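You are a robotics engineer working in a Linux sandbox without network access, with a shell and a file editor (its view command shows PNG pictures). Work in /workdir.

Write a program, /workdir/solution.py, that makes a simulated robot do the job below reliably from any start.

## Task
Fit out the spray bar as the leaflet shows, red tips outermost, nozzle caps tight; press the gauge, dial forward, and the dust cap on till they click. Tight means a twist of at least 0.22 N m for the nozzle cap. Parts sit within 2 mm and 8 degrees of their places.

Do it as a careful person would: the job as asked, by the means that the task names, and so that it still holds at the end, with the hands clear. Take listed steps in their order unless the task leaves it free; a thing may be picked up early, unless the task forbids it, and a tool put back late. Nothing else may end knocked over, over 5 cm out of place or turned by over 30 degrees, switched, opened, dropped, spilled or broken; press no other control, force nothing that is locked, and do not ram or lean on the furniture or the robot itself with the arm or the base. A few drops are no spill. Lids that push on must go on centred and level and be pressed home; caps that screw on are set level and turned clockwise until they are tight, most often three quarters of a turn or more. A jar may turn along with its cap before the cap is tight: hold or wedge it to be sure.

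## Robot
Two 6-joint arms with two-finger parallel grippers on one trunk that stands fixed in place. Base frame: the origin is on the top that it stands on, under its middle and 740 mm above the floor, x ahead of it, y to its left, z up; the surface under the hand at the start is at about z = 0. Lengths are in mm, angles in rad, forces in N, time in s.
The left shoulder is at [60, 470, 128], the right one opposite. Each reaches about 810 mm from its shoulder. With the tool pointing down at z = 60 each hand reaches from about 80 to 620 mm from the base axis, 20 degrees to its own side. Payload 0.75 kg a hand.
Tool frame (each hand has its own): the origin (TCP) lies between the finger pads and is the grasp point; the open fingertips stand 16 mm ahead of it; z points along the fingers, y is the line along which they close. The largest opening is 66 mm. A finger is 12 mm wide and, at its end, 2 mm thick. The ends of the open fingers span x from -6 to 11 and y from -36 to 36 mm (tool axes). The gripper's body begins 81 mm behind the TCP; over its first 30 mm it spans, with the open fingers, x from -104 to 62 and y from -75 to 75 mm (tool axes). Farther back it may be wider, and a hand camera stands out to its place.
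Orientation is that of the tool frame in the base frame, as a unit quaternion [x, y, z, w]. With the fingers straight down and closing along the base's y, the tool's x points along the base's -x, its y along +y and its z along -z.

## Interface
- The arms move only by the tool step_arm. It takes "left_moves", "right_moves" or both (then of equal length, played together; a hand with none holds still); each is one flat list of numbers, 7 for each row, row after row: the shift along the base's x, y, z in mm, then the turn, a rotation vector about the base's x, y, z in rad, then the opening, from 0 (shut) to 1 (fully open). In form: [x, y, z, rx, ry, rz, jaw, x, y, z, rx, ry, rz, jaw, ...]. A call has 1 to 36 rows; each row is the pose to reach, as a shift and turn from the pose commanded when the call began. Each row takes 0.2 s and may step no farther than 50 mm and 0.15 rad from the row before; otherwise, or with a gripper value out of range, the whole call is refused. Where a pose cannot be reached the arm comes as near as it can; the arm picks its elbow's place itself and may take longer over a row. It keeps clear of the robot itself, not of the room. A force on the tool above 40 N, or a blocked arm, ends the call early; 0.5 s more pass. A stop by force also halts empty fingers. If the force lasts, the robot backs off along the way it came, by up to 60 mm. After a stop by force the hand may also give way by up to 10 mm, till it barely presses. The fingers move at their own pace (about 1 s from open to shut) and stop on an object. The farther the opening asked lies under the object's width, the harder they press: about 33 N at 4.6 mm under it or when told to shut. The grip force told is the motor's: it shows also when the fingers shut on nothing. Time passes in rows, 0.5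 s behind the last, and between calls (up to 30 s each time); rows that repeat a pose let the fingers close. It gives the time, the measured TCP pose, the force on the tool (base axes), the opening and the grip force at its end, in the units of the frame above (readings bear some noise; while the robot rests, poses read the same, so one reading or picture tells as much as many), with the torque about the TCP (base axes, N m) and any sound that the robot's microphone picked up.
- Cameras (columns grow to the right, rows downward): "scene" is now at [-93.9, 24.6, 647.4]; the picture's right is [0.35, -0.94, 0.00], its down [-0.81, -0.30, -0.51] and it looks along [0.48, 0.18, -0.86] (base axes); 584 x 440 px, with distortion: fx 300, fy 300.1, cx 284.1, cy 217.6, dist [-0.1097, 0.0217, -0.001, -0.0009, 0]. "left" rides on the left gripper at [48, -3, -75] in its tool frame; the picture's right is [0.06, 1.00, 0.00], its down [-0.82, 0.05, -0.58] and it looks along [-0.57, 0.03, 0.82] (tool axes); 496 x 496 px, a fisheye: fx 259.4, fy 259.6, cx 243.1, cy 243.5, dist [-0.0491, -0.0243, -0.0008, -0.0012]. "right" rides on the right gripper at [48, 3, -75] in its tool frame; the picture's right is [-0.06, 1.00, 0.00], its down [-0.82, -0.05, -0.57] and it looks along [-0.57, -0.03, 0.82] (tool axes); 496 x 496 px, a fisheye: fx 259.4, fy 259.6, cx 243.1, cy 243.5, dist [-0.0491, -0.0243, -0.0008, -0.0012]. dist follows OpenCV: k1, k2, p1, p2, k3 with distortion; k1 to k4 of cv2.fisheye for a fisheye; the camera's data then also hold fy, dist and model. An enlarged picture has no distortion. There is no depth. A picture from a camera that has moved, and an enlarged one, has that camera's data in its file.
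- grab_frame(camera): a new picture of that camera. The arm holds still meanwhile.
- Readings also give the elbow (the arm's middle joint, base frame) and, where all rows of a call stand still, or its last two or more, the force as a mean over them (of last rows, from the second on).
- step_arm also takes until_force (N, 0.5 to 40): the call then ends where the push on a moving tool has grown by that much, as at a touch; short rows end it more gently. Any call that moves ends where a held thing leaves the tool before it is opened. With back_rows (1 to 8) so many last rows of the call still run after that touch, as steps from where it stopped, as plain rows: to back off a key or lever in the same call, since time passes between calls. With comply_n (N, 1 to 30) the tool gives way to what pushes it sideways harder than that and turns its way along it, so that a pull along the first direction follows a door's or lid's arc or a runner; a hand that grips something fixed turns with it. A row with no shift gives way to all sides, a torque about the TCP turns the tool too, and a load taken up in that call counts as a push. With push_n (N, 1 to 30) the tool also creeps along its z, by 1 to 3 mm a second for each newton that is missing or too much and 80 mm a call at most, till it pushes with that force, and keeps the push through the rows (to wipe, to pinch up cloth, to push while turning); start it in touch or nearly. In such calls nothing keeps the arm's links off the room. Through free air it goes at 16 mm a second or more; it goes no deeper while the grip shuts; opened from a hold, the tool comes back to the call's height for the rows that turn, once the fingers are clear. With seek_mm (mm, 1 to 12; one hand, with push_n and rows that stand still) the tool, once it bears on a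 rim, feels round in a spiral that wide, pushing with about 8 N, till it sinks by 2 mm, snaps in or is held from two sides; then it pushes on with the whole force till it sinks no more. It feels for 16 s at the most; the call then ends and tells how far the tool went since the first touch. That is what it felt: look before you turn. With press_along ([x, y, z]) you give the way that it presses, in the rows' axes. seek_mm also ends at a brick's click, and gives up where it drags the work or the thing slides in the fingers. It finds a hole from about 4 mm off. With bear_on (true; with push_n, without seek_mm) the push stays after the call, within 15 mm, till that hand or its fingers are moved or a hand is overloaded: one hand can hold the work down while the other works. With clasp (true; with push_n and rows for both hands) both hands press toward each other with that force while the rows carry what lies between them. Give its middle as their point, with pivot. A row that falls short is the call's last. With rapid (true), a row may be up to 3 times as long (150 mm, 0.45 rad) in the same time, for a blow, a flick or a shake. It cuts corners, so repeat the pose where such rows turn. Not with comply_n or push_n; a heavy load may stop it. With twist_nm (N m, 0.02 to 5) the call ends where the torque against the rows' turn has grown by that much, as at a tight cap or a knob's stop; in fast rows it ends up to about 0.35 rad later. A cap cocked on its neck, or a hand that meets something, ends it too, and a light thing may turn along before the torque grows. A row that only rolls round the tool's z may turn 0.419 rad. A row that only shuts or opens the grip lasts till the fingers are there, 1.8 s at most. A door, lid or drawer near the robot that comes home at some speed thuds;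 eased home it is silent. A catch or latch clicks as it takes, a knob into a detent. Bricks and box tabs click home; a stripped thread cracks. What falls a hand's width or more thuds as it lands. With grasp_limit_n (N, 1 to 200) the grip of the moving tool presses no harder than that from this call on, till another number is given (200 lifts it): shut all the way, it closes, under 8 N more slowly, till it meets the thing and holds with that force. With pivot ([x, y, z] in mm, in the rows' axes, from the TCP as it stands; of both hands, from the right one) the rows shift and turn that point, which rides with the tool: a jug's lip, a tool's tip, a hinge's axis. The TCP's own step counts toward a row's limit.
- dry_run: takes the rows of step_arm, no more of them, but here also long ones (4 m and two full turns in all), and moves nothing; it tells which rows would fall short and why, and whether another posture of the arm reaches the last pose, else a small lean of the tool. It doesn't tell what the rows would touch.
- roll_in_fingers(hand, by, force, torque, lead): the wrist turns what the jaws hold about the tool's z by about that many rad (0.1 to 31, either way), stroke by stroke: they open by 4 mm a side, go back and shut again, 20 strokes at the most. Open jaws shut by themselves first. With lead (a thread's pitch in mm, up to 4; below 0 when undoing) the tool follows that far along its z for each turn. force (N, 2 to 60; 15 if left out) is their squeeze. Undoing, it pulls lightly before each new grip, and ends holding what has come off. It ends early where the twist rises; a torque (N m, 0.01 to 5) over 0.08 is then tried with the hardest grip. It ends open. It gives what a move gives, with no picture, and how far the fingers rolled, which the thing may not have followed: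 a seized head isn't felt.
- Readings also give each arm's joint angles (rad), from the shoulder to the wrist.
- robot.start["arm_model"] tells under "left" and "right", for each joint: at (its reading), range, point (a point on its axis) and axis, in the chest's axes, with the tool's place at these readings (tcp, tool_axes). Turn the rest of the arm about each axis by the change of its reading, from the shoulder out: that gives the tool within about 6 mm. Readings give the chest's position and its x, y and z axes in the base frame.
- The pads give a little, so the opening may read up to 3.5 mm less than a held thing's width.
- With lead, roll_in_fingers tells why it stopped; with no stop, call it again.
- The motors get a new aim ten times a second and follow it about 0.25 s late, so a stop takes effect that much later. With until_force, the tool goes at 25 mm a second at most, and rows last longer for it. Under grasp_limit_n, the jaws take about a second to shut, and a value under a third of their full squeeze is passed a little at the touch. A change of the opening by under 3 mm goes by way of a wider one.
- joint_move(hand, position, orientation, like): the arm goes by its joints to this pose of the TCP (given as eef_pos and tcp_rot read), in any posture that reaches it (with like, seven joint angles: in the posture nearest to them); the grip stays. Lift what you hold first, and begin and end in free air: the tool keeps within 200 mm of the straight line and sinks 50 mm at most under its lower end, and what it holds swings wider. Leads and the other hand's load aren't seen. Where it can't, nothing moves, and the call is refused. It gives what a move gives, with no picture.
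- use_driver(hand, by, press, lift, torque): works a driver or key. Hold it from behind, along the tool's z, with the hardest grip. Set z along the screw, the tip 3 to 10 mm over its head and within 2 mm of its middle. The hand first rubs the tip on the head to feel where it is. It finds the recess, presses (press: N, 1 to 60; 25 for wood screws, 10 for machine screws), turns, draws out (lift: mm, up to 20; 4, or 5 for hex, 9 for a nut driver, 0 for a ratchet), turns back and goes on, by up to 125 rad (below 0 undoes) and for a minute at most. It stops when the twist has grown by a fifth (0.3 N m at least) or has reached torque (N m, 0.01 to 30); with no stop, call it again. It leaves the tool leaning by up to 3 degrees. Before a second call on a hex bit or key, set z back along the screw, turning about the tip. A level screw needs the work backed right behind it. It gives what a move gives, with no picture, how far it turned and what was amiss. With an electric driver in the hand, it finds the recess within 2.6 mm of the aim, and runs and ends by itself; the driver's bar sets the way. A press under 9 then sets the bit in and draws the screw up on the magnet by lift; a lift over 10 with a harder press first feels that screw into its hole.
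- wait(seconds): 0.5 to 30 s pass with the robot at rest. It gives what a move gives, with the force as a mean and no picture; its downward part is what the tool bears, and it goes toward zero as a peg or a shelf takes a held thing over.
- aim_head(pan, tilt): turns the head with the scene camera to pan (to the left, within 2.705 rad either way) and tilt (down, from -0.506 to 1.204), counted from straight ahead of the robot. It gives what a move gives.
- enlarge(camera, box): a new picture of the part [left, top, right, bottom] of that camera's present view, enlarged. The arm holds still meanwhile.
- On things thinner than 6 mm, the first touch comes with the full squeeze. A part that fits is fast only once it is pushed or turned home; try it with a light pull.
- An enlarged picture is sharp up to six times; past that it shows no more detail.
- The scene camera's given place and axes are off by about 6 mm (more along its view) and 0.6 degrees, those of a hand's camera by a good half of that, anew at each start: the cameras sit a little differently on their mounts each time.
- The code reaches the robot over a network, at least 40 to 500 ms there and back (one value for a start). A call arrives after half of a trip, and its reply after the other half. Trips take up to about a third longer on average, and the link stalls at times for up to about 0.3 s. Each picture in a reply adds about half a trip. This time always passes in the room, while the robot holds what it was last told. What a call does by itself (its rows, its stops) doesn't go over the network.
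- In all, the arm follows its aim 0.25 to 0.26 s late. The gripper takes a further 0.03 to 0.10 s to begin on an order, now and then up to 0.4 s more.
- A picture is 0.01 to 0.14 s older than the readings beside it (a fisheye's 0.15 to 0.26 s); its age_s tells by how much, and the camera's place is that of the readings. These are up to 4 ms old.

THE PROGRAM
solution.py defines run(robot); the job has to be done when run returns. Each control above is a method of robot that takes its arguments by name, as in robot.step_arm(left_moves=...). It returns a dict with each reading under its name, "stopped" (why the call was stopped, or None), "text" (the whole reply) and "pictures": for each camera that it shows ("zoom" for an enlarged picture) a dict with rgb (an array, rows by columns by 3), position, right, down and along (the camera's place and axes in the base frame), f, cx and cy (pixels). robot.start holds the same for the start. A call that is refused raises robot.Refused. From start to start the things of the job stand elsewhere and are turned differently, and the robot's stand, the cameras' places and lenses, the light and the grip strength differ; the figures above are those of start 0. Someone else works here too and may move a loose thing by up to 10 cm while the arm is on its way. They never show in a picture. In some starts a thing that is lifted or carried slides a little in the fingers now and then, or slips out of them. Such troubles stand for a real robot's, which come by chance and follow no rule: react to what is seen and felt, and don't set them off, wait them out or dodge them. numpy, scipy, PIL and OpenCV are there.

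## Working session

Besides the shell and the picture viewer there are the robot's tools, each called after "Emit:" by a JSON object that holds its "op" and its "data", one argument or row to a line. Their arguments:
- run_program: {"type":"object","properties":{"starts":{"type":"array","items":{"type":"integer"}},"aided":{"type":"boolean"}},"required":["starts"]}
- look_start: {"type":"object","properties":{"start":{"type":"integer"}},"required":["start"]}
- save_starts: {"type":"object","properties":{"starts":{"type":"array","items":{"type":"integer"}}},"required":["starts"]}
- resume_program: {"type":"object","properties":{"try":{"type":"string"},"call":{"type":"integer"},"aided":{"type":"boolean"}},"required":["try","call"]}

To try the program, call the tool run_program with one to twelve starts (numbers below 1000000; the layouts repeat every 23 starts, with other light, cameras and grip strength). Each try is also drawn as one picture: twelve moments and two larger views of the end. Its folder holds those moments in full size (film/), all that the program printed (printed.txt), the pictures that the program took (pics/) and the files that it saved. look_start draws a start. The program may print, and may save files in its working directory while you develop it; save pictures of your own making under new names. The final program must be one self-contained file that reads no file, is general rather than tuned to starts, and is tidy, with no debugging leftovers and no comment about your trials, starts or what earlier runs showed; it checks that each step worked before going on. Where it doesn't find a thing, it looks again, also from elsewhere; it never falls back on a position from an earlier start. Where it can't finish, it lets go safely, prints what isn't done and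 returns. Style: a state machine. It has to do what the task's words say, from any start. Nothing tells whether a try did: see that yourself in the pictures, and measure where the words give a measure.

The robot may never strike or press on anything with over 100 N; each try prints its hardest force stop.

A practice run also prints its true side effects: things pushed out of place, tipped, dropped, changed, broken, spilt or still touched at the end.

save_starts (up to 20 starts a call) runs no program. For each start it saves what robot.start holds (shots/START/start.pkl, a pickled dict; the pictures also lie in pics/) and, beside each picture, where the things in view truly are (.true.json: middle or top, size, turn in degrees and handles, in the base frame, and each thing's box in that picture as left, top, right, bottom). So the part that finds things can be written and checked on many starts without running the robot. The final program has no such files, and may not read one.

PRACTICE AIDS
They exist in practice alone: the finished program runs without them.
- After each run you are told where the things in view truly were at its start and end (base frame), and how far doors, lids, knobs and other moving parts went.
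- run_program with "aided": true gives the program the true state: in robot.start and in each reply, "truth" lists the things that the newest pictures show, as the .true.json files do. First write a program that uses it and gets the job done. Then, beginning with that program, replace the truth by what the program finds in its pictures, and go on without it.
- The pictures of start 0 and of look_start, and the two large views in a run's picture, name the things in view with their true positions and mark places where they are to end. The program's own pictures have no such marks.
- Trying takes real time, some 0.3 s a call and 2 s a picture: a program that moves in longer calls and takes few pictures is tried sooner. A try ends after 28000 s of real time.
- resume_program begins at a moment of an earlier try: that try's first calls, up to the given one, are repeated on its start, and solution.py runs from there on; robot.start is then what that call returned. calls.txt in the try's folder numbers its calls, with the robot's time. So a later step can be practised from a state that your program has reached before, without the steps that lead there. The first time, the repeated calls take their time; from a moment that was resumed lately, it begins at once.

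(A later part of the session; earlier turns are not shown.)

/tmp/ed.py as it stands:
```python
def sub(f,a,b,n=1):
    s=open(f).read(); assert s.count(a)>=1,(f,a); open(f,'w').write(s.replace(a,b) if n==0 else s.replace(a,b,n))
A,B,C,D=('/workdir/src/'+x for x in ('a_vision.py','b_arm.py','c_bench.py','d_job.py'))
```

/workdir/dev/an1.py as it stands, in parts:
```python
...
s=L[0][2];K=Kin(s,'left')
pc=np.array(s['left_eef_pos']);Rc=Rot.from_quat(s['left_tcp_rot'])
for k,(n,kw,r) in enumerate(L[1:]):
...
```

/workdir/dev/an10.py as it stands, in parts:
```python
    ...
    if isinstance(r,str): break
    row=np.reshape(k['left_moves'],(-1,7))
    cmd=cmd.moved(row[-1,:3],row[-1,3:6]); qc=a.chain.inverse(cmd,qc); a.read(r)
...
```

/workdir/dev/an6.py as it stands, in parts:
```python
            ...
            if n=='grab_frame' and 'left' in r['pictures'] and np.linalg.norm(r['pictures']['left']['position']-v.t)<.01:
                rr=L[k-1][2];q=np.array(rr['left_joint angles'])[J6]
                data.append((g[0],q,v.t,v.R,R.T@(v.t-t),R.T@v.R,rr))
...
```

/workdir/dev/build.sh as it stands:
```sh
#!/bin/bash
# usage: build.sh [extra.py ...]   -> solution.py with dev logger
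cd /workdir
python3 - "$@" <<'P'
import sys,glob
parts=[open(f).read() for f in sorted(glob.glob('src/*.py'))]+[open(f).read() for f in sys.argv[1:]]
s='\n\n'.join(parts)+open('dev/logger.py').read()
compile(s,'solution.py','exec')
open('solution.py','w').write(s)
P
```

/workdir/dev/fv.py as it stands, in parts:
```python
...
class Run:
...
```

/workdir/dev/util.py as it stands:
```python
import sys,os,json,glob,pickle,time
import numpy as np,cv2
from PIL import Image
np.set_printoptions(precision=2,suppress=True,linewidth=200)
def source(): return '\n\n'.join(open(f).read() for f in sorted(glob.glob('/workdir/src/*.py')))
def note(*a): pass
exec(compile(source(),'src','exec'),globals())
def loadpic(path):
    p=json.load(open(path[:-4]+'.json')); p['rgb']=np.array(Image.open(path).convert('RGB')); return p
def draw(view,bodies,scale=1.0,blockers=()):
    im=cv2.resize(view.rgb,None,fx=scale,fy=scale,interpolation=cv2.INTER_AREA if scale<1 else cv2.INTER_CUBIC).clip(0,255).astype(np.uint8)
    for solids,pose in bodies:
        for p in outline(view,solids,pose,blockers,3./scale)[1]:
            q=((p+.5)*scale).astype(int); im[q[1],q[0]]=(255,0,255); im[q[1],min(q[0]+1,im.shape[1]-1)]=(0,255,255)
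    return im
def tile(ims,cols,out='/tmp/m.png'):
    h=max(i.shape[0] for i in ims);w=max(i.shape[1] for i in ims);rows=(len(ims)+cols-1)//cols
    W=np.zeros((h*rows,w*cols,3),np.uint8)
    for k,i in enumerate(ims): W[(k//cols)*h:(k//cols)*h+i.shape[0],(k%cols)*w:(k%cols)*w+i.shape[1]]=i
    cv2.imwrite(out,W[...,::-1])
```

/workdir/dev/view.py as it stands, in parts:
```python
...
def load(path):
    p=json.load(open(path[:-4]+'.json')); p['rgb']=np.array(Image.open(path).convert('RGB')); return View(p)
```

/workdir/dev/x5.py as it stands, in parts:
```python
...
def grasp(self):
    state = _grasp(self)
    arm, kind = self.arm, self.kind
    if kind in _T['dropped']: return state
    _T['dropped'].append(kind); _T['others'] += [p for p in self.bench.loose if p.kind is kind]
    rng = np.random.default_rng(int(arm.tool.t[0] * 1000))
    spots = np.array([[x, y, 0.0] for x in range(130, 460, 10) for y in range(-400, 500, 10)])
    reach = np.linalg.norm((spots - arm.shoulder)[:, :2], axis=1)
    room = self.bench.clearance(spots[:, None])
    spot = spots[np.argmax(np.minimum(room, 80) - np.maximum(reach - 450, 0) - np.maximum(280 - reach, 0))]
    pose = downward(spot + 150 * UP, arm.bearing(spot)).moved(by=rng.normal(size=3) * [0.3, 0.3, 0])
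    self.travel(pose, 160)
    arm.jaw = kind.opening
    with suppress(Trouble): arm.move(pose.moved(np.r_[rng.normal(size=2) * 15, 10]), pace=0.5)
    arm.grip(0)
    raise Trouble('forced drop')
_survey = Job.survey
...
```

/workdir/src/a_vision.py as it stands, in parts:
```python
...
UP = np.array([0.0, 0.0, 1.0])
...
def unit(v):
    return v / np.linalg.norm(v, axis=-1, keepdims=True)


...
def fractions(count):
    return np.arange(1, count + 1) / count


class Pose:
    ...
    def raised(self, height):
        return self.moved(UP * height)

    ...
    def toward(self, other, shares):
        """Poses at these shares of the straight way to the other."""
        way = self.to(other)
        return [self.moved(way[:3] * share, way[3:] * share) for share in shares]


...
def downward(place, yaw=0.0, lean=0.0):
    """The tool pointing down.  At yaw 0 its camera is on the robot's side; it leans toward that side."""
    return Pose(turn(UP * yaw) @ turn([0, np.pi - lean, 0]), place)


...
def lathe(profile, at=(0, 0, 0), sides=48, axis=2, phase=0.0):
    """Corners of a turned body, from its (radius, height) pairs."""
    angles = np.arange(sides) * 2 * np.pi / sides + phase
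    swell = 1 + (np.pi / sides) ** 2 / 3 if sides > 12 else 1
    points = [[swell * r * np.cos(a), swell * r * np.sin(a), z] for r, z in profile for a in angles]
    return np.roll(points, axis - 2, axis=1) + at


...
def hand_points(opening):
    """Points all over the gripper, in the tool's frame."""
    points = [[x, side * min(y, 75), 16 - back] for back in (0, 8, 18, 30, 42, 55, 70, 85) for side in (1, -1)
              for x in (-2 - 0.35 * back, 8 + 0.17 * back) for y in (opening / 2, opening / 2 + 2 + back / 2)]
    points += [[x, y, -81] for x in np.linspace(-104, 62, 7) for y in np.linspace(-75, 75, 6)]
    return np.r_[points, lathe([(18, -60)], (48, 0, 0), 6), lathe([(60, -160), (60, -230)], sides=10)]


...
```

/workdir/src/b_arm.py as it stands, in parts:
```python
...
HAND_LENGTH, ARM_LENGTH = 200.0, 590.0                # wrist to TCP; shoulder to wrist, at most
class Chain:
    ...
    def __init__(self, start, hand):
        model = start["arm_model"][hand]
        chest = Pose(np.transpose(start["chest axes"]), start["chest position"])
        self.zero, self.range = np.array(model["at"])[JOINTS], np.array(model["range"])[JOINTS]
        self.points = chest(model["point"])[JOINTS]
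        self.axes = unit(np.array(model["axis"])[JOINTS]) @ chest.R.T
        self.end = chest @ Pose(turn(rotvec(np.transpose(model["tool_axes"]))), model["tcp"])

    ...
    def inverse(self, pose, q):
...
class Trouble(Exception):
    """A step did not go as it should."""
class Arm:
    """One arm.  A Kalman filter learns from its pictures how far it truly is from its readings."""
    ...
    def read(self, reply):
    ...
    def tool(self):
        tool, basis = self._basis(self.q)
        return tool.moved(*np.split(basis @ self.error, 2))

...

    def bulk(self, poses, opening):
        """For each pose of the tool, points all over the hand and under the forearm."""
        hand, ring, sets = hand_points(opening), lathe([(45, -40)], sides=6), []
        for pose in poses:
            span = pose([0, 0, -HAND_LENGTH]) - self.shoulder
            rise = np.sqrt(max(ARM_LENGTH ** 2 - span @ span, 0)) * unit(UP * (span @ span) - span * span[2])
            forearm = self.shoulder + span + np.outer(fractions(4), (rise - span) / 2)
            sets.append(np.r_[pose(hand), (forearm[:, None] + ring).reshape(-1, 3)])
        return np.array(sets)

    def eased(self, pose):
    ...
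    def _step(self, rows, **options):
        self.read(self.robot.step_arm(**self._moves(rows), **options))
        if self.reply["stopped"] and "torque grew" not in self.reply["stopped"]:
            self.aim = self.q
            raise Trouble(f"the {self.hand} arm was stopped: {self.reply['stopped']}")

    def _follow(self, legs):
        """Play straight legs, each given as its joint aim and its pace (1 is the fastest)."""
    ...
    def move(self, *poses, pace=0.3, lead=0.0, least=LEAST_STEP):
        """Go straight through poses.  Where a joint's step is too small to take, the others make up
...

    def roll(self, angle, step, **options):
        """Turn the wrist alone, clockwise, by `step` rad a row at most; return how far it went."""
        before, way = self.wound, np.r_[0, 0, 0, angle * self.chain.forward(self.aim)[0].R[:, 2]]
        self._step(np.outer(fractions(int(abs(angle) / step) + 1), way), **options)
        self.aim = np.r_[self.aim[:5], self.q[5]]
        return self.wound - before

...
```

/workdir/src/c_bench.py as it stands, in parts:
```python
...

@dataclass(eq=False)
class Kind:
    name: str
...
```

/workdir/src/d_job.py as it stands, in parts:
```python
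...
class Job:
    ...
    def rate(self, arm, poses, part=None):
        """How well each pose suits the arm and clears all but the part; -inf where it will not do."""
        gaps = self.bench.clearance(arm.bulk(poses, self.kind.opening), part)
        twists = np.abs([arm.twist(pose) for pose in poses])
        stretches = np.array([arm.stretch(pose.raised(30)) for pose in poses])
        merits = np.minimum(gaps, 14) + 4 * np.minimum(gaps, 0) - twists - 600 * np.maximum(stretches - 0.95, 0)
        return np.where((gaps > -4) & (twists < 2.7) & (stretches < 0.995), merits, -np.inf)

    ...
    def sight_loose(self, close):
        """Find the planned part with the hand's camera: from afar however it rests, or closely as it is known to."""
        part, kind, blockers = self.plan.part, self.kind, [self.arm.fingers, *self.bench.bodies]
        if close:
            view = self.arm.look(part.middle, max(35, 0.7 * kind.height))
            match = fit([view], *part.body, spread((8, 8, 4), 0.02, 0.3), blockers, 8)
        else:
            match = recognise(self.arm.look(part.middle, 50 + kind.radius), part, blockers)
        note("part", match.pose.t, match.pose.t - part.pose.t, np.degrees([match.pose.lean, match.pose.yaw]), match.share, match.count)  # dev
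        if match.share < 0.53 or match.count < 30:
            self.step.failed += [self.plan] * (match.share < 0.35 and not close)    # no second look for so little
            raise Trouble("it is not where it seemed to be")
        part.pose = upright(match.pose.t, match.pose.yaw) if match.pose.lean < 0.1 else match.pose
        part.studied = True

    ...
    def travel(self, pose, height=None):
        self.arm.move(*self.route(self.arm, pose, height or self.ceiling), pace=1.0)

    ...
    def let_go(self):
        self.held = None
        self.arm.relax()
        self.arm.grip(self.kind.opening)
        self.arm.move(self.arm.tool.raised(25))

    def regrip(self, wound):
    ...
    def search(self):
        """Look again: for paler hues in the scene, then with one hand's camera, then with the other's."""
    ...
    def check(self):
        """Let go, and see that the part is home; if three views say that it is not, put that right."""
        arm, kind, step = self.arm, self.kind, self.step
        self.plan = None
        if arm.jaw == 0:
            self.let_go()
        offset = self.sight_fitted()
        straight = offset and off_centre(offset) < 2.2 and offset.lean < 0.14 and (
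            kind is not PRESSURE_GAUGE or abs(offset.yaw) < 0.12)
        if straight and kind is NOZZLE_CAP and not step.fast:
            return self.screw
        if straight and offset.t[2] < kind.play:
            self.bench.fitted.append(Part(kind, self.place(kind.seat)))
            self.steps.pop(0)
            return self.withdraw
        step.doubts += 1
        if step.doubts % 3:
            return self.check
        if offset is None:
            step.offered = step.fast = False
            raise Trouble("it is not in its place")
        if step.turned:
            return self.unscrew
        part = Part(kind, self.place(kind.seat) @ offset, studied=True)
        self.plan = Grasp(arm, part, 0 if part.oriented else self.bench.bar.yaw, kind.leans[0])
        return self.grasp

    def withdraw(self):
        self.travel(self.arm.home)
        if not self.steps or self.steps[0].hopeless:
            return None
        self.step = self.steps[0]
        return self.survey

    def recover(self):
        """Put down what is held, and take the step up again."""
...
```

```bash
cd /workdir && grep -v "leaflet\| bar \|offset\| held " runs/020_start10/dev.txt | cut -c1-150 | head -150
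```

```text
  0     0 STATE begin strainer
  5     5 STATE calibrate strainer
  7     8 fingers [ 0.52  0.83 -1.54] 1.00
 12    14 fingers [-1.17 -0.47  0.98] 1.00
 15    18 STATE survey strainer
 16    18 TRUE [([175.0, 259.0, 16.0], 0), ([158.0, 212.0, 16.0], 0), ([142.0, 165.0, 16.0], 0), ([125.0, 118.0, 16.0], 0)]
 16    18 STATE choose strainer
 17    18 STATE inspect strainer
 17    18 plan left [144.99 161.65   4.  ] 18.29 0.00 -75.00
 19    24 part [144.93 156.88   6.36] [-0.06 -4.78  2.36] [0.08 4.27] 0.97 70
 20    24 replan left 20.66 0.00 -75.00
 20    24 STATE grasp strainer
 22    26 part [145.13 156.5    6.66] [ 0.2  -0.38  0.29] [0.45 1.13] 0.93 129
 25    30 grasp miss [ 0.65  0.05 -0.28  0.    0.01 -0.  ]
 26    31 opening 17.90
 30    38 TROUBLE forced drop
 30    38 STATE recover strainer
 34    43 STATE withdraw strainer
 35    46 STATE survey strainer
 36    46 TRUE [([197.0, 164.0, 8.0], 81)]
 36    46 STATE choose strainer
 36    46 STATE search strainer
 37    46 leads [array([193., 158.]), array([536., 788.])]
 37    46 STATE choose strainer
 38    46 STATE inspect strainer
 38    46 plan left [193.18 158.41   4.  ] 21.10 0.00 -15.00
 40    53 part [191.6  150.92   9.35] [-1.57 -7.49  5.35] [81.   35.88] 0.66 38
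 41    53 replan left -50.55 0.00 -144.12
 41    53 STATE grasp strainer
 44    60 part [192.35 151.31   8.5 ] [ 0.75  0.39 -0.85] [81.44 37.9 ] 0.70 107
 49    66 grasp miss [-0.57  0.   -0.32  0.01  0.01  0.01]
 50    67 opening 17.90
 51    69 STATE ferry strainer
 52    69 ferry to [200.  50.   0.] 330.00 (np.float64(-0.009999999999999898), np.float64(60.24137467390753))
 59    81 set down at [209.35  44.99   6.66] 80.54 0.47
 62    85 STATE withdraw strainer
 63    89 STATE survey strainer
 64    89 TRUE [([195.0, 57.0, 8.0], 81)]
 64    89 STATE choose strainer
 65    89 STATE inspect strainer
 65    89 plan left [184.18  57.11   4.  ] 21.97 0.00 -75.00
 67    94 part [209.91  45.13   8.91] [ 25.72 -11.98   4.91] [ 81.   150.77] 0.67 48
 68    94 replan left -3.99 -0.70 150.77
 68    94 STATE grasp strainer
 71   101 part [208.51  44.92   8.41] [-1.4  -0.21 -0.51] [ 81.72 151.03] 0.68 102
 74   105 grasp miss [ 0.62  0.51 -0.25  0.    0.    0.01]
 75   107 opening 17.90
 76   108 STATE ferry strainer
 77   108 ferry to [200.  50.   0.] 285.00 (np.float64(0.72), np.float64(0.7015260970720932))
 83   120 set down at [201.21  50.52   2.16] 1.22 2.02
 86   123 STATE withdraw strainer
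 87   124 STATE survey strainer
 88   124 TRUE [([196.0, 58.0, 11.0], 0)]
 88   124 STATE choose strainer
195   124 STATE inspect strainer
195   124 plan right [199.5   53.35   4.  ] 2.56 0.52 75.00
196   141 STOPPED stopped in row 17 (right hand): the force on the tool passed its limit at 46 N (the readings are from after the stop) (hand on the o
196   141 TROUBLE the right arm was stopped: stopped in row 17 (right hand): the force on the tool passed its limit at 46 N (the readings are from aft
196   141 STATE recover strainer
200   146 STATE withdraw strainer
201   150 STATE survey strainer
202   150 TRUE [([196.0, 58.0, 11.0], 0)]
202   150 STATE choose strainer
308   150 STATE inspect strainer
308   150 plan right [199.23  53.4    4.  ] -18.23 0.52 30.00
309   167 STOPPED stopped in row 14 (right hand): the force on the tool passed its limit at 55 N (the readings are from after the stop) (hand on the o
309   167 TROUBLE the right arm was stopped: stopped in row 14 (right hand): the force on the tool passed its limit at 55 N (the readings are from aft
309   167 STATE recover strainer
313   172 STATE withdraw strainer
314   175 STATE survey strainer
315   175 TRUE [([196.0, 58.0, 11.0], 0)]
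315   175 STATE choose strainer
315   175 STATE search strainer
320   182 leads []
320   182 STATE choose strainer
320   182 STATE search strainer
336   196 leads []
336   196 STATE choose strainer
337   196 STATE inspect strainer
337   196 plan left [198.6   53.29   4.  ] -18.06 0.00 -75.00
339   201 part [202.26  51.68   2.1 ] [ 3.66 -1.61 -1.9 ] [0.05 0.9 ] 0.97 71
340   201 replan left -18.07 0.00 -75.00
340   201 STATE grasp strainer
342   204 part [201.2   51.37   0.45] [-1.06 -0.31 -1.65] [0.32 0.63] 0.88 121
347   209 grasp miss [-0.1  -0.36  1.75 -0.    0.    0.  ]
348   211 opening 17.90
349   212 STATE offer strainer
351   216 STATE insert strainer
360   225 STATE check strainer
365   230 check [-0.46 -0.49  0.63] [ 0.42 -0.61] 0.85 53
365   230 STATE withdraw strainer
366   233 STATE survey gauge
367   233 TRUE [([268.0, 474.0, 38.0], 0)]
367   233 STATE choose gauge
368   233 STATE inspect gauge
368   233 plan left [267.21 467.91   0.  ] 21.99 0.26 -0.00
370   236 part [264.57 472.53   0.42] [-2.63  4.62  0.42] [  0.58 -14.21] 0.85 74
371   236 replan left 21.74 0.26 -14.21
371   236 STATE grasp gauge
374   242 part [265.45 472.97   0.33] [ 0.87  0.45 -0.09] [  0.63 -14.26] 0.95 109
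376   244 grasp miss [ 0.72  0.01  1.18 -0.   -0.    0.  ]
377   246 opening 49.00
381   254 TROUBLE forced drop
381   254 STATE recover gauge
385   260 STATE withdraw gauge
386   263 STATE survey gauge
387   263 TRUE [([146.0, -64.0, 12.0], 91)]
387   263 STATE choose gauge
388   263 STATE inspect gauge
388   263 plan left [151.39 -56.03   0.  ] 20.60 0.26 -0.00
390   268 part [ 130.57 -101.47   10.37] [-20.83 -45.44  10.37] [  91.56 -128.03] 0.94 116
391   268 replan left -24.23 0.80 -128.03
391   268 STATE grasp gauge
394   276 part [ 131.56 -101.13   12.91] [0.99 0.34 2.55] [  92.71 -127.8 ] 0.85 103
400   283 grasp miss [ 0.56 -0.4   0.97 -0.   -0.01  0.  ]
401   284 opening 49.00
402   286 STATE ferry gauge
403   286 ferry to [200.  50.   0.] 45.00 (np.float64(0.77), np.float64(60.26377138453124))
412   302 set down at [226.18  76.64  12.63] 90.54 0.37
415   305 STATE withdraw gauge
416   309 STATE survey gauge
417   309 TRUE [([195.0, 54.0, 12.0], 91)]
417   309 STATE choose gauge
418   309 STATE inspect gauge
418   309 plan left [181.78  42.76   0.  ] 20.71 0.26 -0.00
420   314 part [228.72  71.51  13.18] [46.95 28.75 13.18] [  91.13 -140.04] 0.98 106
421   314 replan left -13.06 0.80 39.96
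421   314 STATE grasp gauge
424   320 part [228.02  72.52  12.67] [-0.71  1.02 -0.51] [  90.7  -139.86] 0.88 95
429   326 grasp miss [ 0.5   0.28  0.22 -0.    0.   -0.01]
430   327 opening 49.00
431   329 STATE ferry gauge
432   329 ferry to [200.  50.   0.] 225.00 (np.float64(-0.7), np.float64(4.938357183635458))
441   345 set down at [198.45  50.49   2.92] 4.12 1.84
444   349 STATE withdraw gauge
446   355 STATE survey gauge
447   355 TRUE [([196.0, 59.0, 38.0], 0)]
447   355 STATE choose gauge
448   355 STATE inspect gauge
448   355 plan left [209.26  57.53   0.  ] 20.77 0.26 -0.00
450   360 part [200.16  52.77   0.47] [-9.09 -4.76  0.47] [ 0.66 44.85] 0.82 70
451   360 replan left 19.97 0.26 44.85
451   360 STATE grasp gauge
454   365 part [200.19  53.02   0.5 ] [0.03 0.25 0.03] [ 0.79 44.82] 0.89 109
457   370 grasp miss [-0.39 -0.78  1.39 -0.   -0.   -0.  ]
458   371 opening 49.00
459   373 STATE offer gauge
460   375 STATE recover gauge
464   380 STATE check gauge
466   382 check [1.22 0.21 2.43] [1.21 4.97] 0.18 20
```

View /workdir/runs/020_start10/film.png

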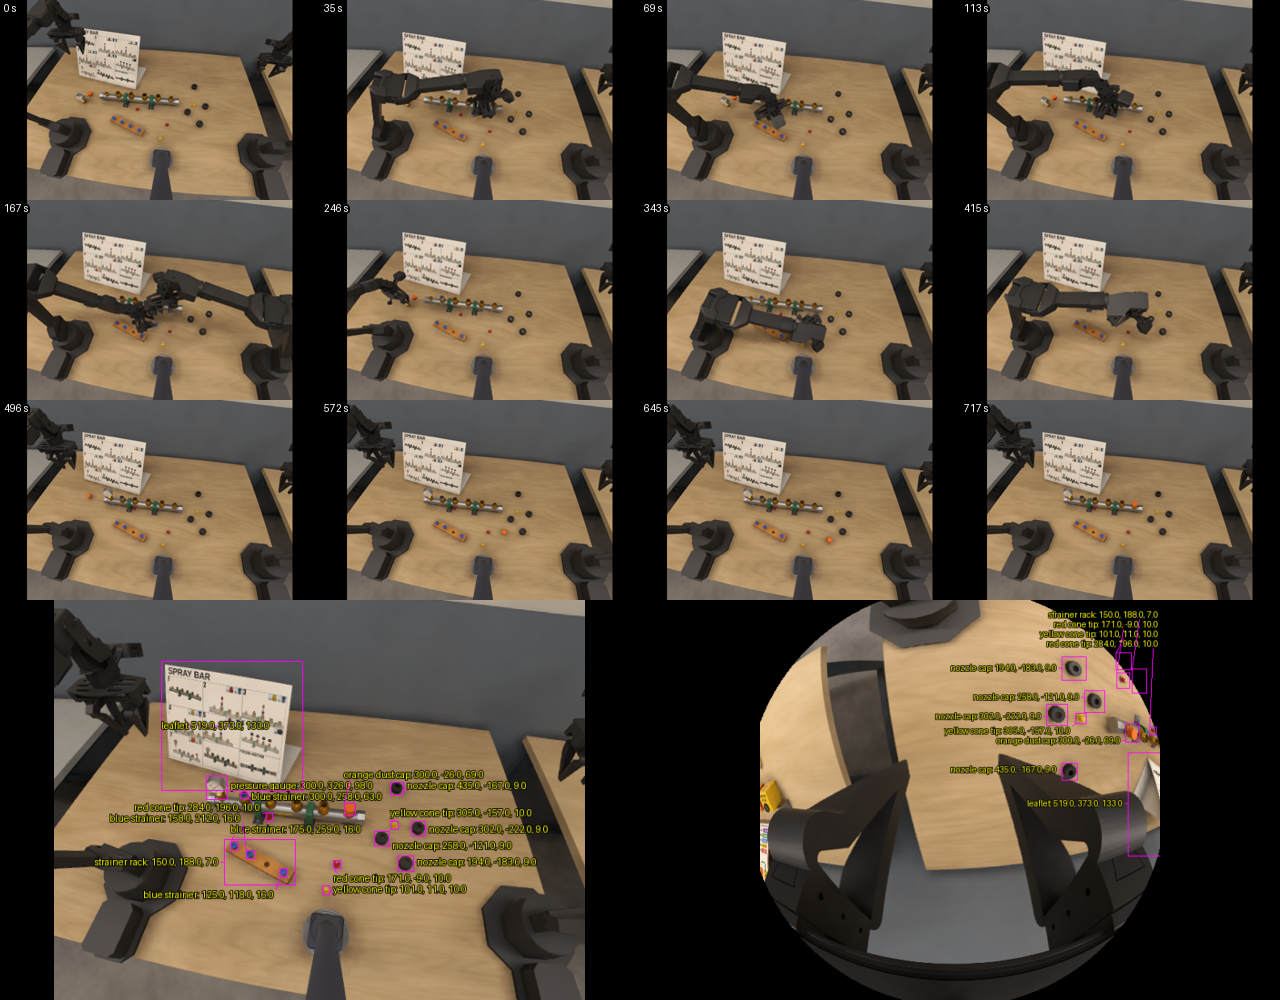

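```bash
cd /workdir/dev && python3 - <<'P'
from fv import *
R=Run('020_start10')
for c in (83,86,87,89,90):
    n,k,r=R.L[c]
    print(c,n,{a:(np.array(b).reshape(-1,7)[[0,1,-1]].round(2).tolist() if 'moves' in a and len(b)>14 else b) for a,b in k.items()}, len(k.get('left_moves',[]))//7)
    print('   ',r.get('left_eef_pos'),r.get('left_joint angles'),r.get('stopped')); print('   ',r['text'][:520].replace('\n',' | '))
print(R.L[0][2]['arm_model']['left']['range'])
P
sed -n '/^460/,$p' ../runs/020_start10/dev.txt | grep -v "leaflet\| bar \|offset\| held \|STATE \(choose\|survey\|inspect\|withdraw\|grasp\)\|grasp miss\|opening" | cut -c1-140
```

```text
83 step_arm {'left_moves': [[-0.97, 0.24, -1.91, 0.0, 0.0, -0.0, 0.0], [-1.49, -0.6, -6.93, 0.0, 0.01, -0.0, 0.0], [-2.0, -1.43, -11.96, 0.0, 0.01, -0.01, 0.0]]} 4
    [194.9, 62.8, 38.0] [1.218, 0.147, 0.0, 2.286, 1.696, 0.072, -1.789] None
    clock: 119.7 | left_eef_pos: [194.9, 62.8, 38.0] | left_tcp_rot: [0.58, 0.735, -0.216, 0.279] | left_wrist_force: [-3.7, 7.7, 8.8] | left_moment: [0.07, -0.3, 0.15] | left_opening: 17.9 | left_grip_force: 14.1 | left_joint angles: [1.218, 0.147, 0.0, 2.286, 1.696, 0.072, -1.789] | left_elbow: [96.0, 373.0, 415.9] | right_eef_pos: [265.4, -430.7, 297.5] | right_tcp_rot: [-0.003, 1.0, 0.004, -0.009] | right_wrist_force: [0.5, -0.4, -0.1] | right_moment: [-0.01, -0.01, -0.04] | right_opening: 46.0 | right_grip_force: 0.1 | right_joint angles: [0.1
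86 step_arm {'left_moves': [[1.34, -4.1, 11.14, -0.03, -0.01, -0.0, 0.56], [1.11, -3.49, 23.46, -0.02, -0.01, -0.0, 0.56], [0.88, -2.87, 35.78, -0.02, -0.01, -0.0, 0.56]]} 4
    [195.4, 62.7, 43.2] [1.216, 0.133, 0.0, 2.288, 1.63, 0.07, -1.714] None
    clock: 122.8 | left_eef_pos: [195.4, 62.7, 43.2] | left_tcp_rot: [0.575, 0.736, -0.219, 0.282] | left_wrist_force: [0.6, -3.9, -3.0] | left_moment: [-0.02, -0.02, 0.15] | left_opening: 36.9 | left_grip_force: 0.0 | left_joint angles: [1.216, 0.133, 0.0, 2.288, 1.63, 0.07, -1.714] | left_elbow: [93.9, 377.0, 418.1] | left hand out of reach, approached as far as the arm can: row 2 (row 2: the arm can't take that pose from this posture; short by 8.0 mm and 0.0 rad) | right_eef_pos: [265.4, -430.7, 297.5] | right_tcp_rot: [-0.003, 1.0, 0.00
87 step_arm {'left_moves': [[-0.0, 0.0, -0.02, 0.0, 0.0, 0.0, 0.56], [-0.64, 1.32, 36.47, 0.0, 0.0, -0.0, 0.56], [77.11, 375.28, 244.66, 0.5, 0.64, 1.2, 0.56]]} 17
    [195.9, 62.5, 48.5] [1.216, 0.119, 0.0, 2.288, 1.552, 0.07, -1.635] None
    clock: 123.8 | left_eef_pos: [195.9, 62.5, 48.5] | left_tcp_rot: [0.575, 0.735, -0.219, 0.285] | left_wrist_force: [0.6, -7.2, -4.3] | left_moment: [0.03, -0.13, 0.15] | left_opening: 36.9 | left_grip_force: 0.1 | left_joint angles: [1.216, 0.119, 0.0, 2.288, 1.552, 0.07, -1.635] | left_elbow: [93.2, 381.1, 419.1] | left hand out of reach, approached as far as the arm can: row 2 (row 2: the arm can't take that pose from this posture; short by 32.0 mm and 0.0 rad) | right_eef_pos: [265.4, -430.7, 297.5] | right_tcp_rot: [-0.003, 1.0, 0.0
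89 dry_run {'left_moves': [[-78.53, -370.74, -146.22, -0.49, -0.62, -1.2, 0.56], [-81.4, -377.25, -145.91, -0.01, -0.02, -1.3, 0.56], [-81.87, -375.3, -261.53, -0.01, -0.02, -1.3, 0.56]]} 3
    None None None
    left hand would fall short: row 1, 2, 3 (row 1: joint 2 at its end (1 is at the shoulder); short by 74.0 mm and 0.262 rad; no clear posture reaches the last pose from here)
90 dry_run {'left_moves': [[-78.53, -370.74, -146.22, -0.49, -0.62, -1.2, 0.56], [-80.79, -377.02, -145.92, -0.01, -0.01, -1.04, 0.56], [-81.26, -375.07, -261.53, -0.01, -0.01, -1.03, 0.56]]} 3
    None None None
    left hand would fall short: row 1, 2, 3 (row 1: joint 2 at its end (1 is at the shoulder); short by 74.0 mm and 0.262 rad; no clear posture reaches the last pose from here)
[[-3.05433, 3.05433], [-1.81514, 1.22173], [0.0, 0.0], [0.03491, 3.10669], [-3.05433, 3.05433], [-1.8326, 2.19911], [-3.05433, 3.05433]]
460   375 STATE recover gauge
464   380 STATE check gauge
466   382 check [1.22 0.21 2.43] [1.21 4.97] 0.18 20
466   382 STATE check gauge
468   386 check [ 1.13 -0.47  1.93] [ 2.02 -8.79] 0.25 29
468   386 TROUBLE it is not in its place
468   386 STATE recover gauge
474   392 TRUE [([219.0, 139.0, 12.0], 91)]
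475   392 plan left [204.09 140.62   0.  ] 20.84 0.26 -0.00
477   397 part [253.9  112.91  13.66] [ 49.81 -27.71  13.66] [ 91.36 147.01] 1.00 105
478   397 replan left -12.07 0.80 -32.99
481   403 part [252.55 114.13  12.89] [-1.35  1.22 -0.77] [ 91.08 146.82] 0.86 97
486   410 STATE ferry gauge
487   410 ferry to [200.  50.   0.] 225.00 (np.float64(-0.7), np.float64(5.316072834291251))
495   423 set down at [197.81  48.47   0.82] 4.73 -0.22
501   433 TRUE [([194.0, 54.0, 38.0], 0)]
502   433 plan left [207.62  52.05   0.  ] 20.77 0.26 -0.00
504   438 part [197.99  48.13   0.67] [-9.62 -3.93  0.67] [ 0.71 44.54] 0.84 71
505   438 replan left 19.97 0.26 44.54
508   443 part [198.47  48.31   0.33] [ 0.48  0.18 -0.34] [ 0.63 44.45] 0.91 111
514   452 STATE offer gauge
516   456 STATE insert gauge
521   460 STATE click gauge
522   463 pressed 8 snap [-0.19 -0.01 61.12]
522   463 STATE check gauge
527   469 check [-0.21 -0.02 -0.34] [ 0.16 -0.07] 0.80 93
529   471 TRUE [([322.0, 456.0, 9.0], 0)]
530   471 plan left [323.38 453.56   0.  ] 13.94 0.00 -0.00
532   475 part [322.39 454.19   0.03] [-0.99  0.62  0.03] [ 0.11 -0.1 ] 1.00 67
533   475 replan left 13.94 0.00 -0.00
535   477 part [321.56 454.14   0.45] [-0.83 -0.05  0.42] [0.19 0.45] 1.00 148
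543   489 TROUBLE forced drop
543   489 STATE recover dust cap
549   496 TRUE [([326.0, 489.0, 13.0], 90)]
550   496 plan left [330.05 490.38   0.  ] 13.93 0.00 -0.00
552   499 part [320.63 495.81  14.35] [-9.42  5.43 14.35] [ 91.59 -60.5 ] 1.00 66
553   499 replan left -48.15 0.00 119.50
556   506 part [320.34 495.57  13.81] [-0.28 -0.24 -0.54] [ 88.37 -60.86] 1.00 143
559   510 STATE ferry dust cap
560   510 ferry to [230.  10.   0.] 345.00 (np.float64(0.030000000000000027), np.float64(60.093778594976555))
566   523 set down at [237.92   9.34  13.2 ] 89.82 -0.69
571   530 TRUE [([224.0, 16.0, 13.0], 90)]
572   530 plan right [230.67  13.32   0.  ] 20.77 0.00 -0.00
574   535 part [237.09  11.9   13.72] [ 6.42 -1.41 13.72] [ 88.54 164.9 ] 1.00 68
575   535 replan right -12.59 -0.52 164.90
579   544 part [236.41  12.53  14.98] [-0.69  0.63  1.26] [ 89.71 164.92] 0.72 107
584   551 STATE ferry dust cap
585   551 ferry to [180. -90.   0.] 60.00 (np.float64(0.8), np.float64(14.619400425797659))
591   563 set down at [176.17 -96.32  16.79] 89.73 2.93
596   572 TRUE [([178.0, -88.0, 13.0], 90)]
597   572 plan right [183.75 -90.67   0.  ] 21.95 0.00 75.00
599   577 part [185.87 -81.82  14.46] [ 2.12  8.84 14.46] [  88.94 -120.15] 0.96 67
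600   577 replan right -6.96 0.80 59.85
603   582 part [184.96 -80.47  15.17] [-0.91  1.35  0.71] [  89.58 -120.11] 0.93 115
608   589 STATE ferry dust cap
609   589 ferry to [ 140. -120.    0.] 75.00 (np.float64(-0.7), np.float64(3.8982710943098833))
616   600 set down at [ 139.86 -119.2     4.11] 2.59 3.56
621   609 TRUE []
622   609 plan right [ 140.43 -121.83    0.  ] 21.97 0.00 75.00
624   614 part [ 139.93 -121.21   21.45] [-0.5   0.62 21.45] [179.4   -0.35] 0.97 113
625   614 replan right -65.17 -0.70 75.00
628   619 part [ 139.42 -120.07   19.18] [-0.51  1.14 -2.27] [178.43  -0.36] 0.57 151
632   624 STATE ferry dust cap
633   624 ferry to [ 140. -110.    0.] 90.00 (np.float64(0.8), np.float64(65.82147844090632))
638   634 set down at [ 138.95 -117.53   15.81] 95.71 0.06
644   644 TRUE [([141.0, -112.0, 13.0], 90)]
645   644 plan right [ 146.62 -115.64    0.  ] 21.98 0.00 75.00
647   649 part [ 145.1  -122.73   14.06] [-1.52 -7.09 14.06] [91.45 89.92] 0.84 85
648   649 replan right -11.50 -0.70 89.92
651   654 part [ 144.46 -121.47   14.45] [-0.64  1.25  0.39] [88.72 90.42] 1.00 153
656   661 STATE ferry dust cap
657   661 ferry to [ 140. -100.    0.] 75.00 (np.float64(0.8), np.float64(2.7556453423114506))
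662   671 set down at [142.48 -98.75   3.5 ] 1.73 2.60
667   680 TRUE [([142.0, -99.0, 9.0], 0)]
668   680 plan right [ 145.52 -101.94    0.  ] 21.97 0.00 75.00
670   686 part [ 146.54 -101.39    1.53] [1.02 0.55 1.53] [ 0.53 -0.68] 0.99 67
671   686 replan right 21.97 0.00 75.00
673   688 part [ 145.35 -100.35    1.02] [-1.18  1.04 -0.51] [ 0.63 -1.68] 1.00 148
677   694 STATE offer dust cap
679   698 STATE insert dust cap
686   705 STATE click dust cap
687   708 pressed 8 snap [-0.35  0.4  60.58]
687   708 STATE check dust cap
692   713 check [-0.57  0.15  0.91] [ 0.34 -0.63] 0.99 68
```

```bash
cd /workdir/dev && python3 - <<'P'
from fv import *
import re
for d in sorted(glob.glob('../runs/01[5-9]*')+glob.glob('../runs/020*')):
    L=pickle.load(open(d+'/log.pkl','rb'))
    S=[(c,re.search(r'out of reach[^\n]*',r['text']).group(0)[48:150]) for c,(n,k,r) in enumerate(L) if n=='step_arm' and isinstance(r,dict) and 'out of reach' in r['text']]
    b=min(min(r['left_joint angles'][5],r['right_joint angles'][5]) for n,k,r in L if n=='step_arm' and isinstance(r,dict))
    print(d[8:],len(L),'min bend',b,len(S),S[:3])
R=Run('020_start10'); print(R.L[87][2].keys()); print(R.L[460][2]['text'][-400:]); print([ (R.L[c][2]['left_eef_pos'],R.L[c][2]['left_opening']) for c in (459,460)])
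P
```

```text
015_start0 665 min bend 0.674 6 [(90, "row 3 (row 3: the arm would meet the robot's body; short by 11.0 mm and 0.0 rad)"), (91, "row 2 (row 2: the arm would meet the robot's body; short by 6.0 mm and 0.017 rad)"), (92, "row 2 (row 2: the arm would meet the robot's body; short by 6.0 mm and 0.017 rad)")]
015_start15 681 min bend 0.829 20 [(571, 'row 15 (row 15: joint 6 at its end (1 is at the shoulder); short by 1.0 mm and 0.087 rad)'), (573, 'row 1 (row 1: joint 6 at its end (1 is at the shoulder); short by 1.0 mm and 0.332 rad)'), (580, 'row 1 (row 1: joint 6 at its end (1 is at the shoulder); short by 2.0 mm and 0.105 rad)')]
015_start19 273 min bend 0.873 0 []
015_start5 285 min bend 0.866 0 []
016_start1 120 min bend 0.815 0 []
016_start2 142 min bend 0.67 0 []
016_start4 118 min bend 0.693 0 []
016_start6 243 min bend 0.874 70 [(90, "row 4 (row 4: the arm would meet the robot's body; short by 18.0 mm and 0.0 rad)"), (92, "row 2 (row 2: the arm would meet the robot's body; short by 12.0 mm and 0.0 rad)"), (93, "row 2 (row 2: the arm would meet the robot's body; short by 11.0 mm and 0.0 rad)")]
016_start7 122 min bend 0.775 0 []
016_start9 118 min bend 0.679 0 []
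017_start6 43 min bend 1.491 0 []
018_start15 749 min bend 0.663 0 []
018_start6 671 min bend 0.709 0 []
019_start1 911 min bend 0.073 0 []
019_start4 700 min bend 0.082 0 []
019_start7 240 min bend 0.309 0 []
020_start10 694 min bend 0.068 2 [(86, "row 2 (row 2: the arm can't take that pose from this posture; short by 8.0 mm and 0.0 rad)"), (87, "row 2 (row 2: the arm can't take that pose from this posture; short by 32.0 mm and 0.0 rad)")]
020_start13 93 min bend 0.251 0 []
020_start4 178 min bend 0.276 0 []
dict_keys(['stopped', 'text', 'clock', 'left_eef_pos', 'left_tcp_rot', 'left_wrist_force', 'left_moment', 'left_opening', 'left_grip_force', 'left_joint angles', 'left_elbow', 'left hand out of reach, approached as far as the arm can', 'right_eef_pos', 'right_tcp_rot', 'right_wrist_force', 'right_moment', 'right_opening', 'right_grip_force', 'right_joint angles', 'right_elbow', "left joints allow a turn about the tool's z of", 'chest position', 'chest axes', 'head pan, tilt', 'truth', 'pictures'])
0.0, 1.759, 0.0, 1.833, 0.188]
right_elbow: [-11.1, -484.1, 425.2]
left joints allow a turn about the tool's z of: [4.712, -1.396]
chest position: [-0.0, 0.3, 127.9]
chest axes: [[1.0, 0.0, 0.0], [0.0, 1.0, 0.0], [0.0, 0.0, 1.0]]
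head pan, tilt: [0.148, 0.951]
stops so far: 2, the hardest at 55 N
stopped in row 9 (left hand): the held thing left the tool; the commanded pose is now the measured one
[([193.0, 56.7, 90.9], 49.0), ([233.0, 155.0, 183.8], 0.0)]
```

```bash
cd /workdir && python3 - <<'P'
exec(open('/tmp/ed.py').read())
sub(B,'''    def bulk(self, poses, opening):
        """For each pose of the tool, points all over the hand and under the forearm."""
        hand, ring, sets = hand_points(opening), lathe([(45, -40)], sides=6), []
        for pose in poses:
            span = pose([0, 0, -HAND_LENGTH]) - self.shoulder
            rise = np.sqrt(max(ARM_LENGTH ** 2 - span @ span, 0)) * unit(UP * (span @ span) - span * span[2])
            forearm = self.shoulder + span + np.outer(fractions(4), (rise - span) / 2)
            sets.append(np.r_[pose(hand), (forearm[:, None] + ring).reshape(-1, 3)])
        return np.array(sets)
''','''    def forearm(self, pose):
        """Where the elbow and the wrist are, roughly."""
        span = pose([0, 0, -HAND_LENGTH]) - self.shoulder
        rise = np.sqrt(max(ARM_LENGTH ** 2 - span @ span, 0)) * unit(UP * (span @ span) - span * span[2])
        return self.shoulder + [(span + rise) / 2, span]

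    def bend(self, pose):
        """How far the hand is bent down and aside from the forearm's line, where the wrist would lock."""
        elbow, wrist = self.forearm(pose)
        aside = unit(np.cross(wrist - elbow, UP))
        return pose.R[:, 2] @ np.cross(unit(wrist - elbow), aside) + 0.7 * abs(pose.R[:, 2] @ aside)

    def bulk(self, poses, opening):
        """For each pose of the tool, points all over the hand and under the forearm."""
        hand, ring = hand_points(opening), lathe([(45, -40)], sides=6)
        return np.array([np.vstack([pose(hand), *(ring + point for point in np.linspace(*self.forearm(pose), 4))])
                         for pose in poses])
''')
P
cd dev; python3 - <<'P'
from fv import *
R=Run('020_start10')
class Rb: start=R.L[0][2]
a=Arm(Rb,'left'); print(a.chain.points, a.chain.axes)
rows=[]
for r in (220,300,380,430,500,560):
  for yaw in (0,.5,1,1.57):
    for lean in (0,.52,.8):
        p=downward(a.shoulder*[1,1,0]+[r,0,25],yaw,lean); q=a.q
        for s in a.home.toward(p,fractions(6)): q=a.chain.inverse(s,q)
        if yaw==0 or lean==.8: print(r,yaw,lean,'bend %.2f q3 %.2f q4 %.2f'%(a.bend(p),q[3],q[4]), 'exact %.2f'%(np.sin(q[4])*(np.cos(q[3])+.7*abs(np.sin(q[3])))), a.forearm(p)[0].round())
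P
```

```text
[[ 60.  470.3  79.9]
 [ 60.  470.3 127.9]
 [ 79.9 467.8 433.1]
 [275.5 443.  466.7]
 [373.3 430.7 483.4]
 [372.1 431.  378.7]] [[ 0.    0.   -1.  ]
 [ 0.13  0.99  0.  ]
 [ 0.13  0.99  0.  ]
 [-0.98  0.12 -0.17]
 [ 0.13  0.99  0.  ]
 [ 0.01 -0.    1.  ]]
220 0 0 bend 0.74 q3 0.00 q4 0.80 exact 0.72 [ 61. 470. 423.]
220 0 0.52 bend 0.25 q3 0.00 q4 0.20 exact 0.20 [-25. 470. 411.]
220 0 0.8 bend -0.21 q3 -0.00 q4 -0.29 exact -0.28 [-27. 470. 410.]
220 0.5 0.8 bend 0.53 q3 -1.52 q4 0.71 exact 0.49 [ 38. 487. 422.]
220 1 0.8 bend 0.93 q3 -1.05 q4 0.96 exact 0.90 [ 90. 445. 420.]
220 1.57 0.8 bend 1.14 q3 -0.71 q4 1.18 exact 1.13 [140. 418. 407.]
300 0 0 bend 0.77 q3 0.00 q4 0.84 exact 0.75 [133. 470. 414.]
300 0 0.52 bend 0.19 q3 0.00 q4 0.15 exact 0.15 [ 69. 470. 423.]
300 0 0.8 bend -0.29 q3 -0.00 q4 -0.34 exact -0.33 [ 74. 470. 423.]
300 0.5 0.8 bend 0.33 q3 -1.72 q4 0.59 exact 0.30 [ 97. 456. 420.]
300 1 0.8 bend 0.85 q3 -1.15 q4 0.90 exact 0.82 [138. 428. 409.]
300 1.57 0.8 bend 1.14 q3 -0.76 q4 1.21 exact 1.13 [186. 410. 388.]
380 0 0 bend 0.83 q3 0.00 q4 0.94 exact 0.81 [195. 470. 390.]
380 0 0.52 bend 0.24 q3 0.00 q4 0.21 exact 0.21 [138. 470. 413.]
380 0 0.8 bend -0.23 q3 -0.00 q4 -0.26 exact -0.26 [137. 470. 413.]
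380 0.5 0.8 bend 0.32 q3 -1.69 q4 0.52 exact 0.29 [152. 445. 407.]
380 1 0.8 bend 0.84 q3 -1.14 q4 0.89 exact 0.82 [186. 420. 390.]
380 1.57 0.8 bend 1.16 q3 -0.78 q4 1.27 exact 1.15 [232. 405. 359.]
430 0 0 bend 0.88 q3 0.00 q4 1.03 exact 0.86 [232. 470. 368.]
430 0 0.52 bend 0.30 q3 0.00 q4 0.27 exact 0.27 [175. 470. 400.]
430 0 0.8 bend -0.16 q3 -0.00 q4 -0.19 exact -0.19 [171. 470. 401.]
430 0.5 0.8 bend 0.35 q3 -1.59 q4 0.49 exact 0.32 [184. 442. 394.]
430 1 0.8 bend 0.86 q3 -1.10 q4 0.89 exact 0.84 [215. 417. 373.]
430 1.57 0.8 bend 1.18 q3 -0.78 q4 1.33 exact 1.17 [261. 403. 334.]
500 0 0 bend 0.94 q3 0.00 q4 1.18 exact 0.93 [282. 470. 323.]
500 0 0.52 bend 0.40 q3 0.00 q4 0.38 exact 0.37 [223. 470. 374.]
500 0 0.8 bend -0.05 q3 -0.00 q4 -0.08 exact -0.08 [214. 470. 379.]
500 0.5 0.8 bend 0.43 q3 -1.39 q4 0.48 exact 0.40 [226. 440. 370.]
500 1 0.8 bend 0.91 q3 -1.03 q4 0.93 exact 0.89 [256. 414. 341.]
500 1.57 0.8 bend 1.20 q3 -0.77 q4 1.43 exact 1.19 [301. 401. 284.]
560 0 0 bend 1.00 q3 0.00 q4 1.39 exact 0.98 [326. 470. 254.]
560 0 0.52 bend 0.52 q3 0.00 q4 0.50 exact 0.48 [263. 470. 342.]
560 0 0.8 bend 0.07 q3 0.00 q4 0.04 exact 0.04 [250. 470. 353.]
560 0.5 0.8 bend 0.52 q3 -1.17 q4 0.49 exact 0.49 [261. 438. 341.]
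560 1 0.8 bend 0.98 q3 -0.95 q4 0.98 exact 0.96 [290. 413. 303.]
560 1.57 0.8 bend 1.20 q3 -0.77 q4 1.58 exact 1.21 [337. 399. 202.]
```

```bash
cd /workdir && python3 - <<'P'
exec(open('/tmp/ed.py').read())
sub(B,'''        if self.reply["stopped"] and "torque grew" not in self.reply["stopped"]:
            self.aim = self.q
            raise Trouble(f"the {self.hand} arm was stopped: {self.reply['stopped']}")
''','''        stop = "out of reach" if "out of reach" in self.reply["text"] else self.reply["stopped"]
        if stop and "torque grew" not in stop:
            self.aim = self.q
            raise Trouble(f"the {self.hand} arm: {stop}")
''')
sub(B,'''    def roll(self, angle''','''    def swing_up(self):
        """Get out of a posture that straight moves do not leave: lift the shoulder and bend the wrist."""
        self._follow([(self.q + [0, -0.2, 0, 0, 0.15, 0], 0.3)])

    def roll(self, angle''')
sub(D,'''        merits = np.minimum(gaps, 14) + 4 * np.minimum(gaps, 0) - twists - 600 * np.maximum(stretches - 0.95, 0)
        return np.where((gaps > -4) & (twists < 2.7) & (stretches < 0.995), merits, -np.inf)''','''        bends = np.array([arm.bend(pose) for pose in poses])
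        merits = np.minimum(gaps, 14) + 4 * np.minimum(gaps, 0) - twists - 600 * np.maximum(stretches - 0.95, 0)
        return np.where((gaps > -4) & (twists < 2.7) & (stretches < 0.995) & (bends > 0.25), merits, -np.inf)''')
sub(D,'''        if match.share < 0.53 or match.count < 30:
            self.step.failed += [self.plan] * (match.share < 0.35 and not close)    # no second look for so little
''','''        if match.share < 0.35 and not close:    # counts twice, as it is not worth a second look
            self.step.failed.append(self.plan)
        if match.share < 0.53 or match.count < 30:
''')
sub(D,'''        self.arm.move(self.arm.tool.raised(25))
''','''        with suppress(Trouble):
            self.arm.move(self.arm.tool.raised(25))
''')
sub(D,'''    def withdraw(self):
        self.travel(self.arm.home)
''','''    def withdraw(self):
        """Clear the table, for the scene camera and for the other arm."""
        try:
            self.travel(self.arm.home)
        except Trouble:
            self.arm.swing_up()
            raise
''')
P
grep -n "def recover" -A22 src/d_job.py; dev/build.sh dev/x5.py
```

```text
553:    def recover(self):
554-        """Put down what is held, and take the step up again."""
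555-        arm, step = self.arm, self.step
556-        step.failed += [self.plan] if self.plan else []
557-        step.doubts += step.offered or not self.calibrated
558-        self.plan = None
559-        arm.relax()
560-        if not self.calibrated and not step.hopeless:
561-            return self.begin
562-        if self.held and arm.opening > 4:
563-            offset = self.place(0).inv @ self.carried.pose
564-            if off_centre(offset) > 3 or offset.t[2] > self.kind.entered:
565-                arm.move(arm.tool.raised(30))
566-                return self.ferry
567-        self.let_go()
568-        return self.check if step.offered and not step.hopeless else self.withdraw
569-
570-
571-def run(robot):
572-    Job(robot).run()
```

```bash
cd /workdir && python3 - <<'P'
exec(open('/tmp/ed.py').read())
sub(D,'''            self.steps.pop(0)
''','''            self.steps.remove(step)
            step.offered = False
''')
sub(D,'''@dataclass
class Step:''','''@dataclass(eq=False)
class Step:''')
P
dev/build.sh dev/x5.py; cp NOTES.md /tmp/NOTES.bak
```

```text
(no output)
```

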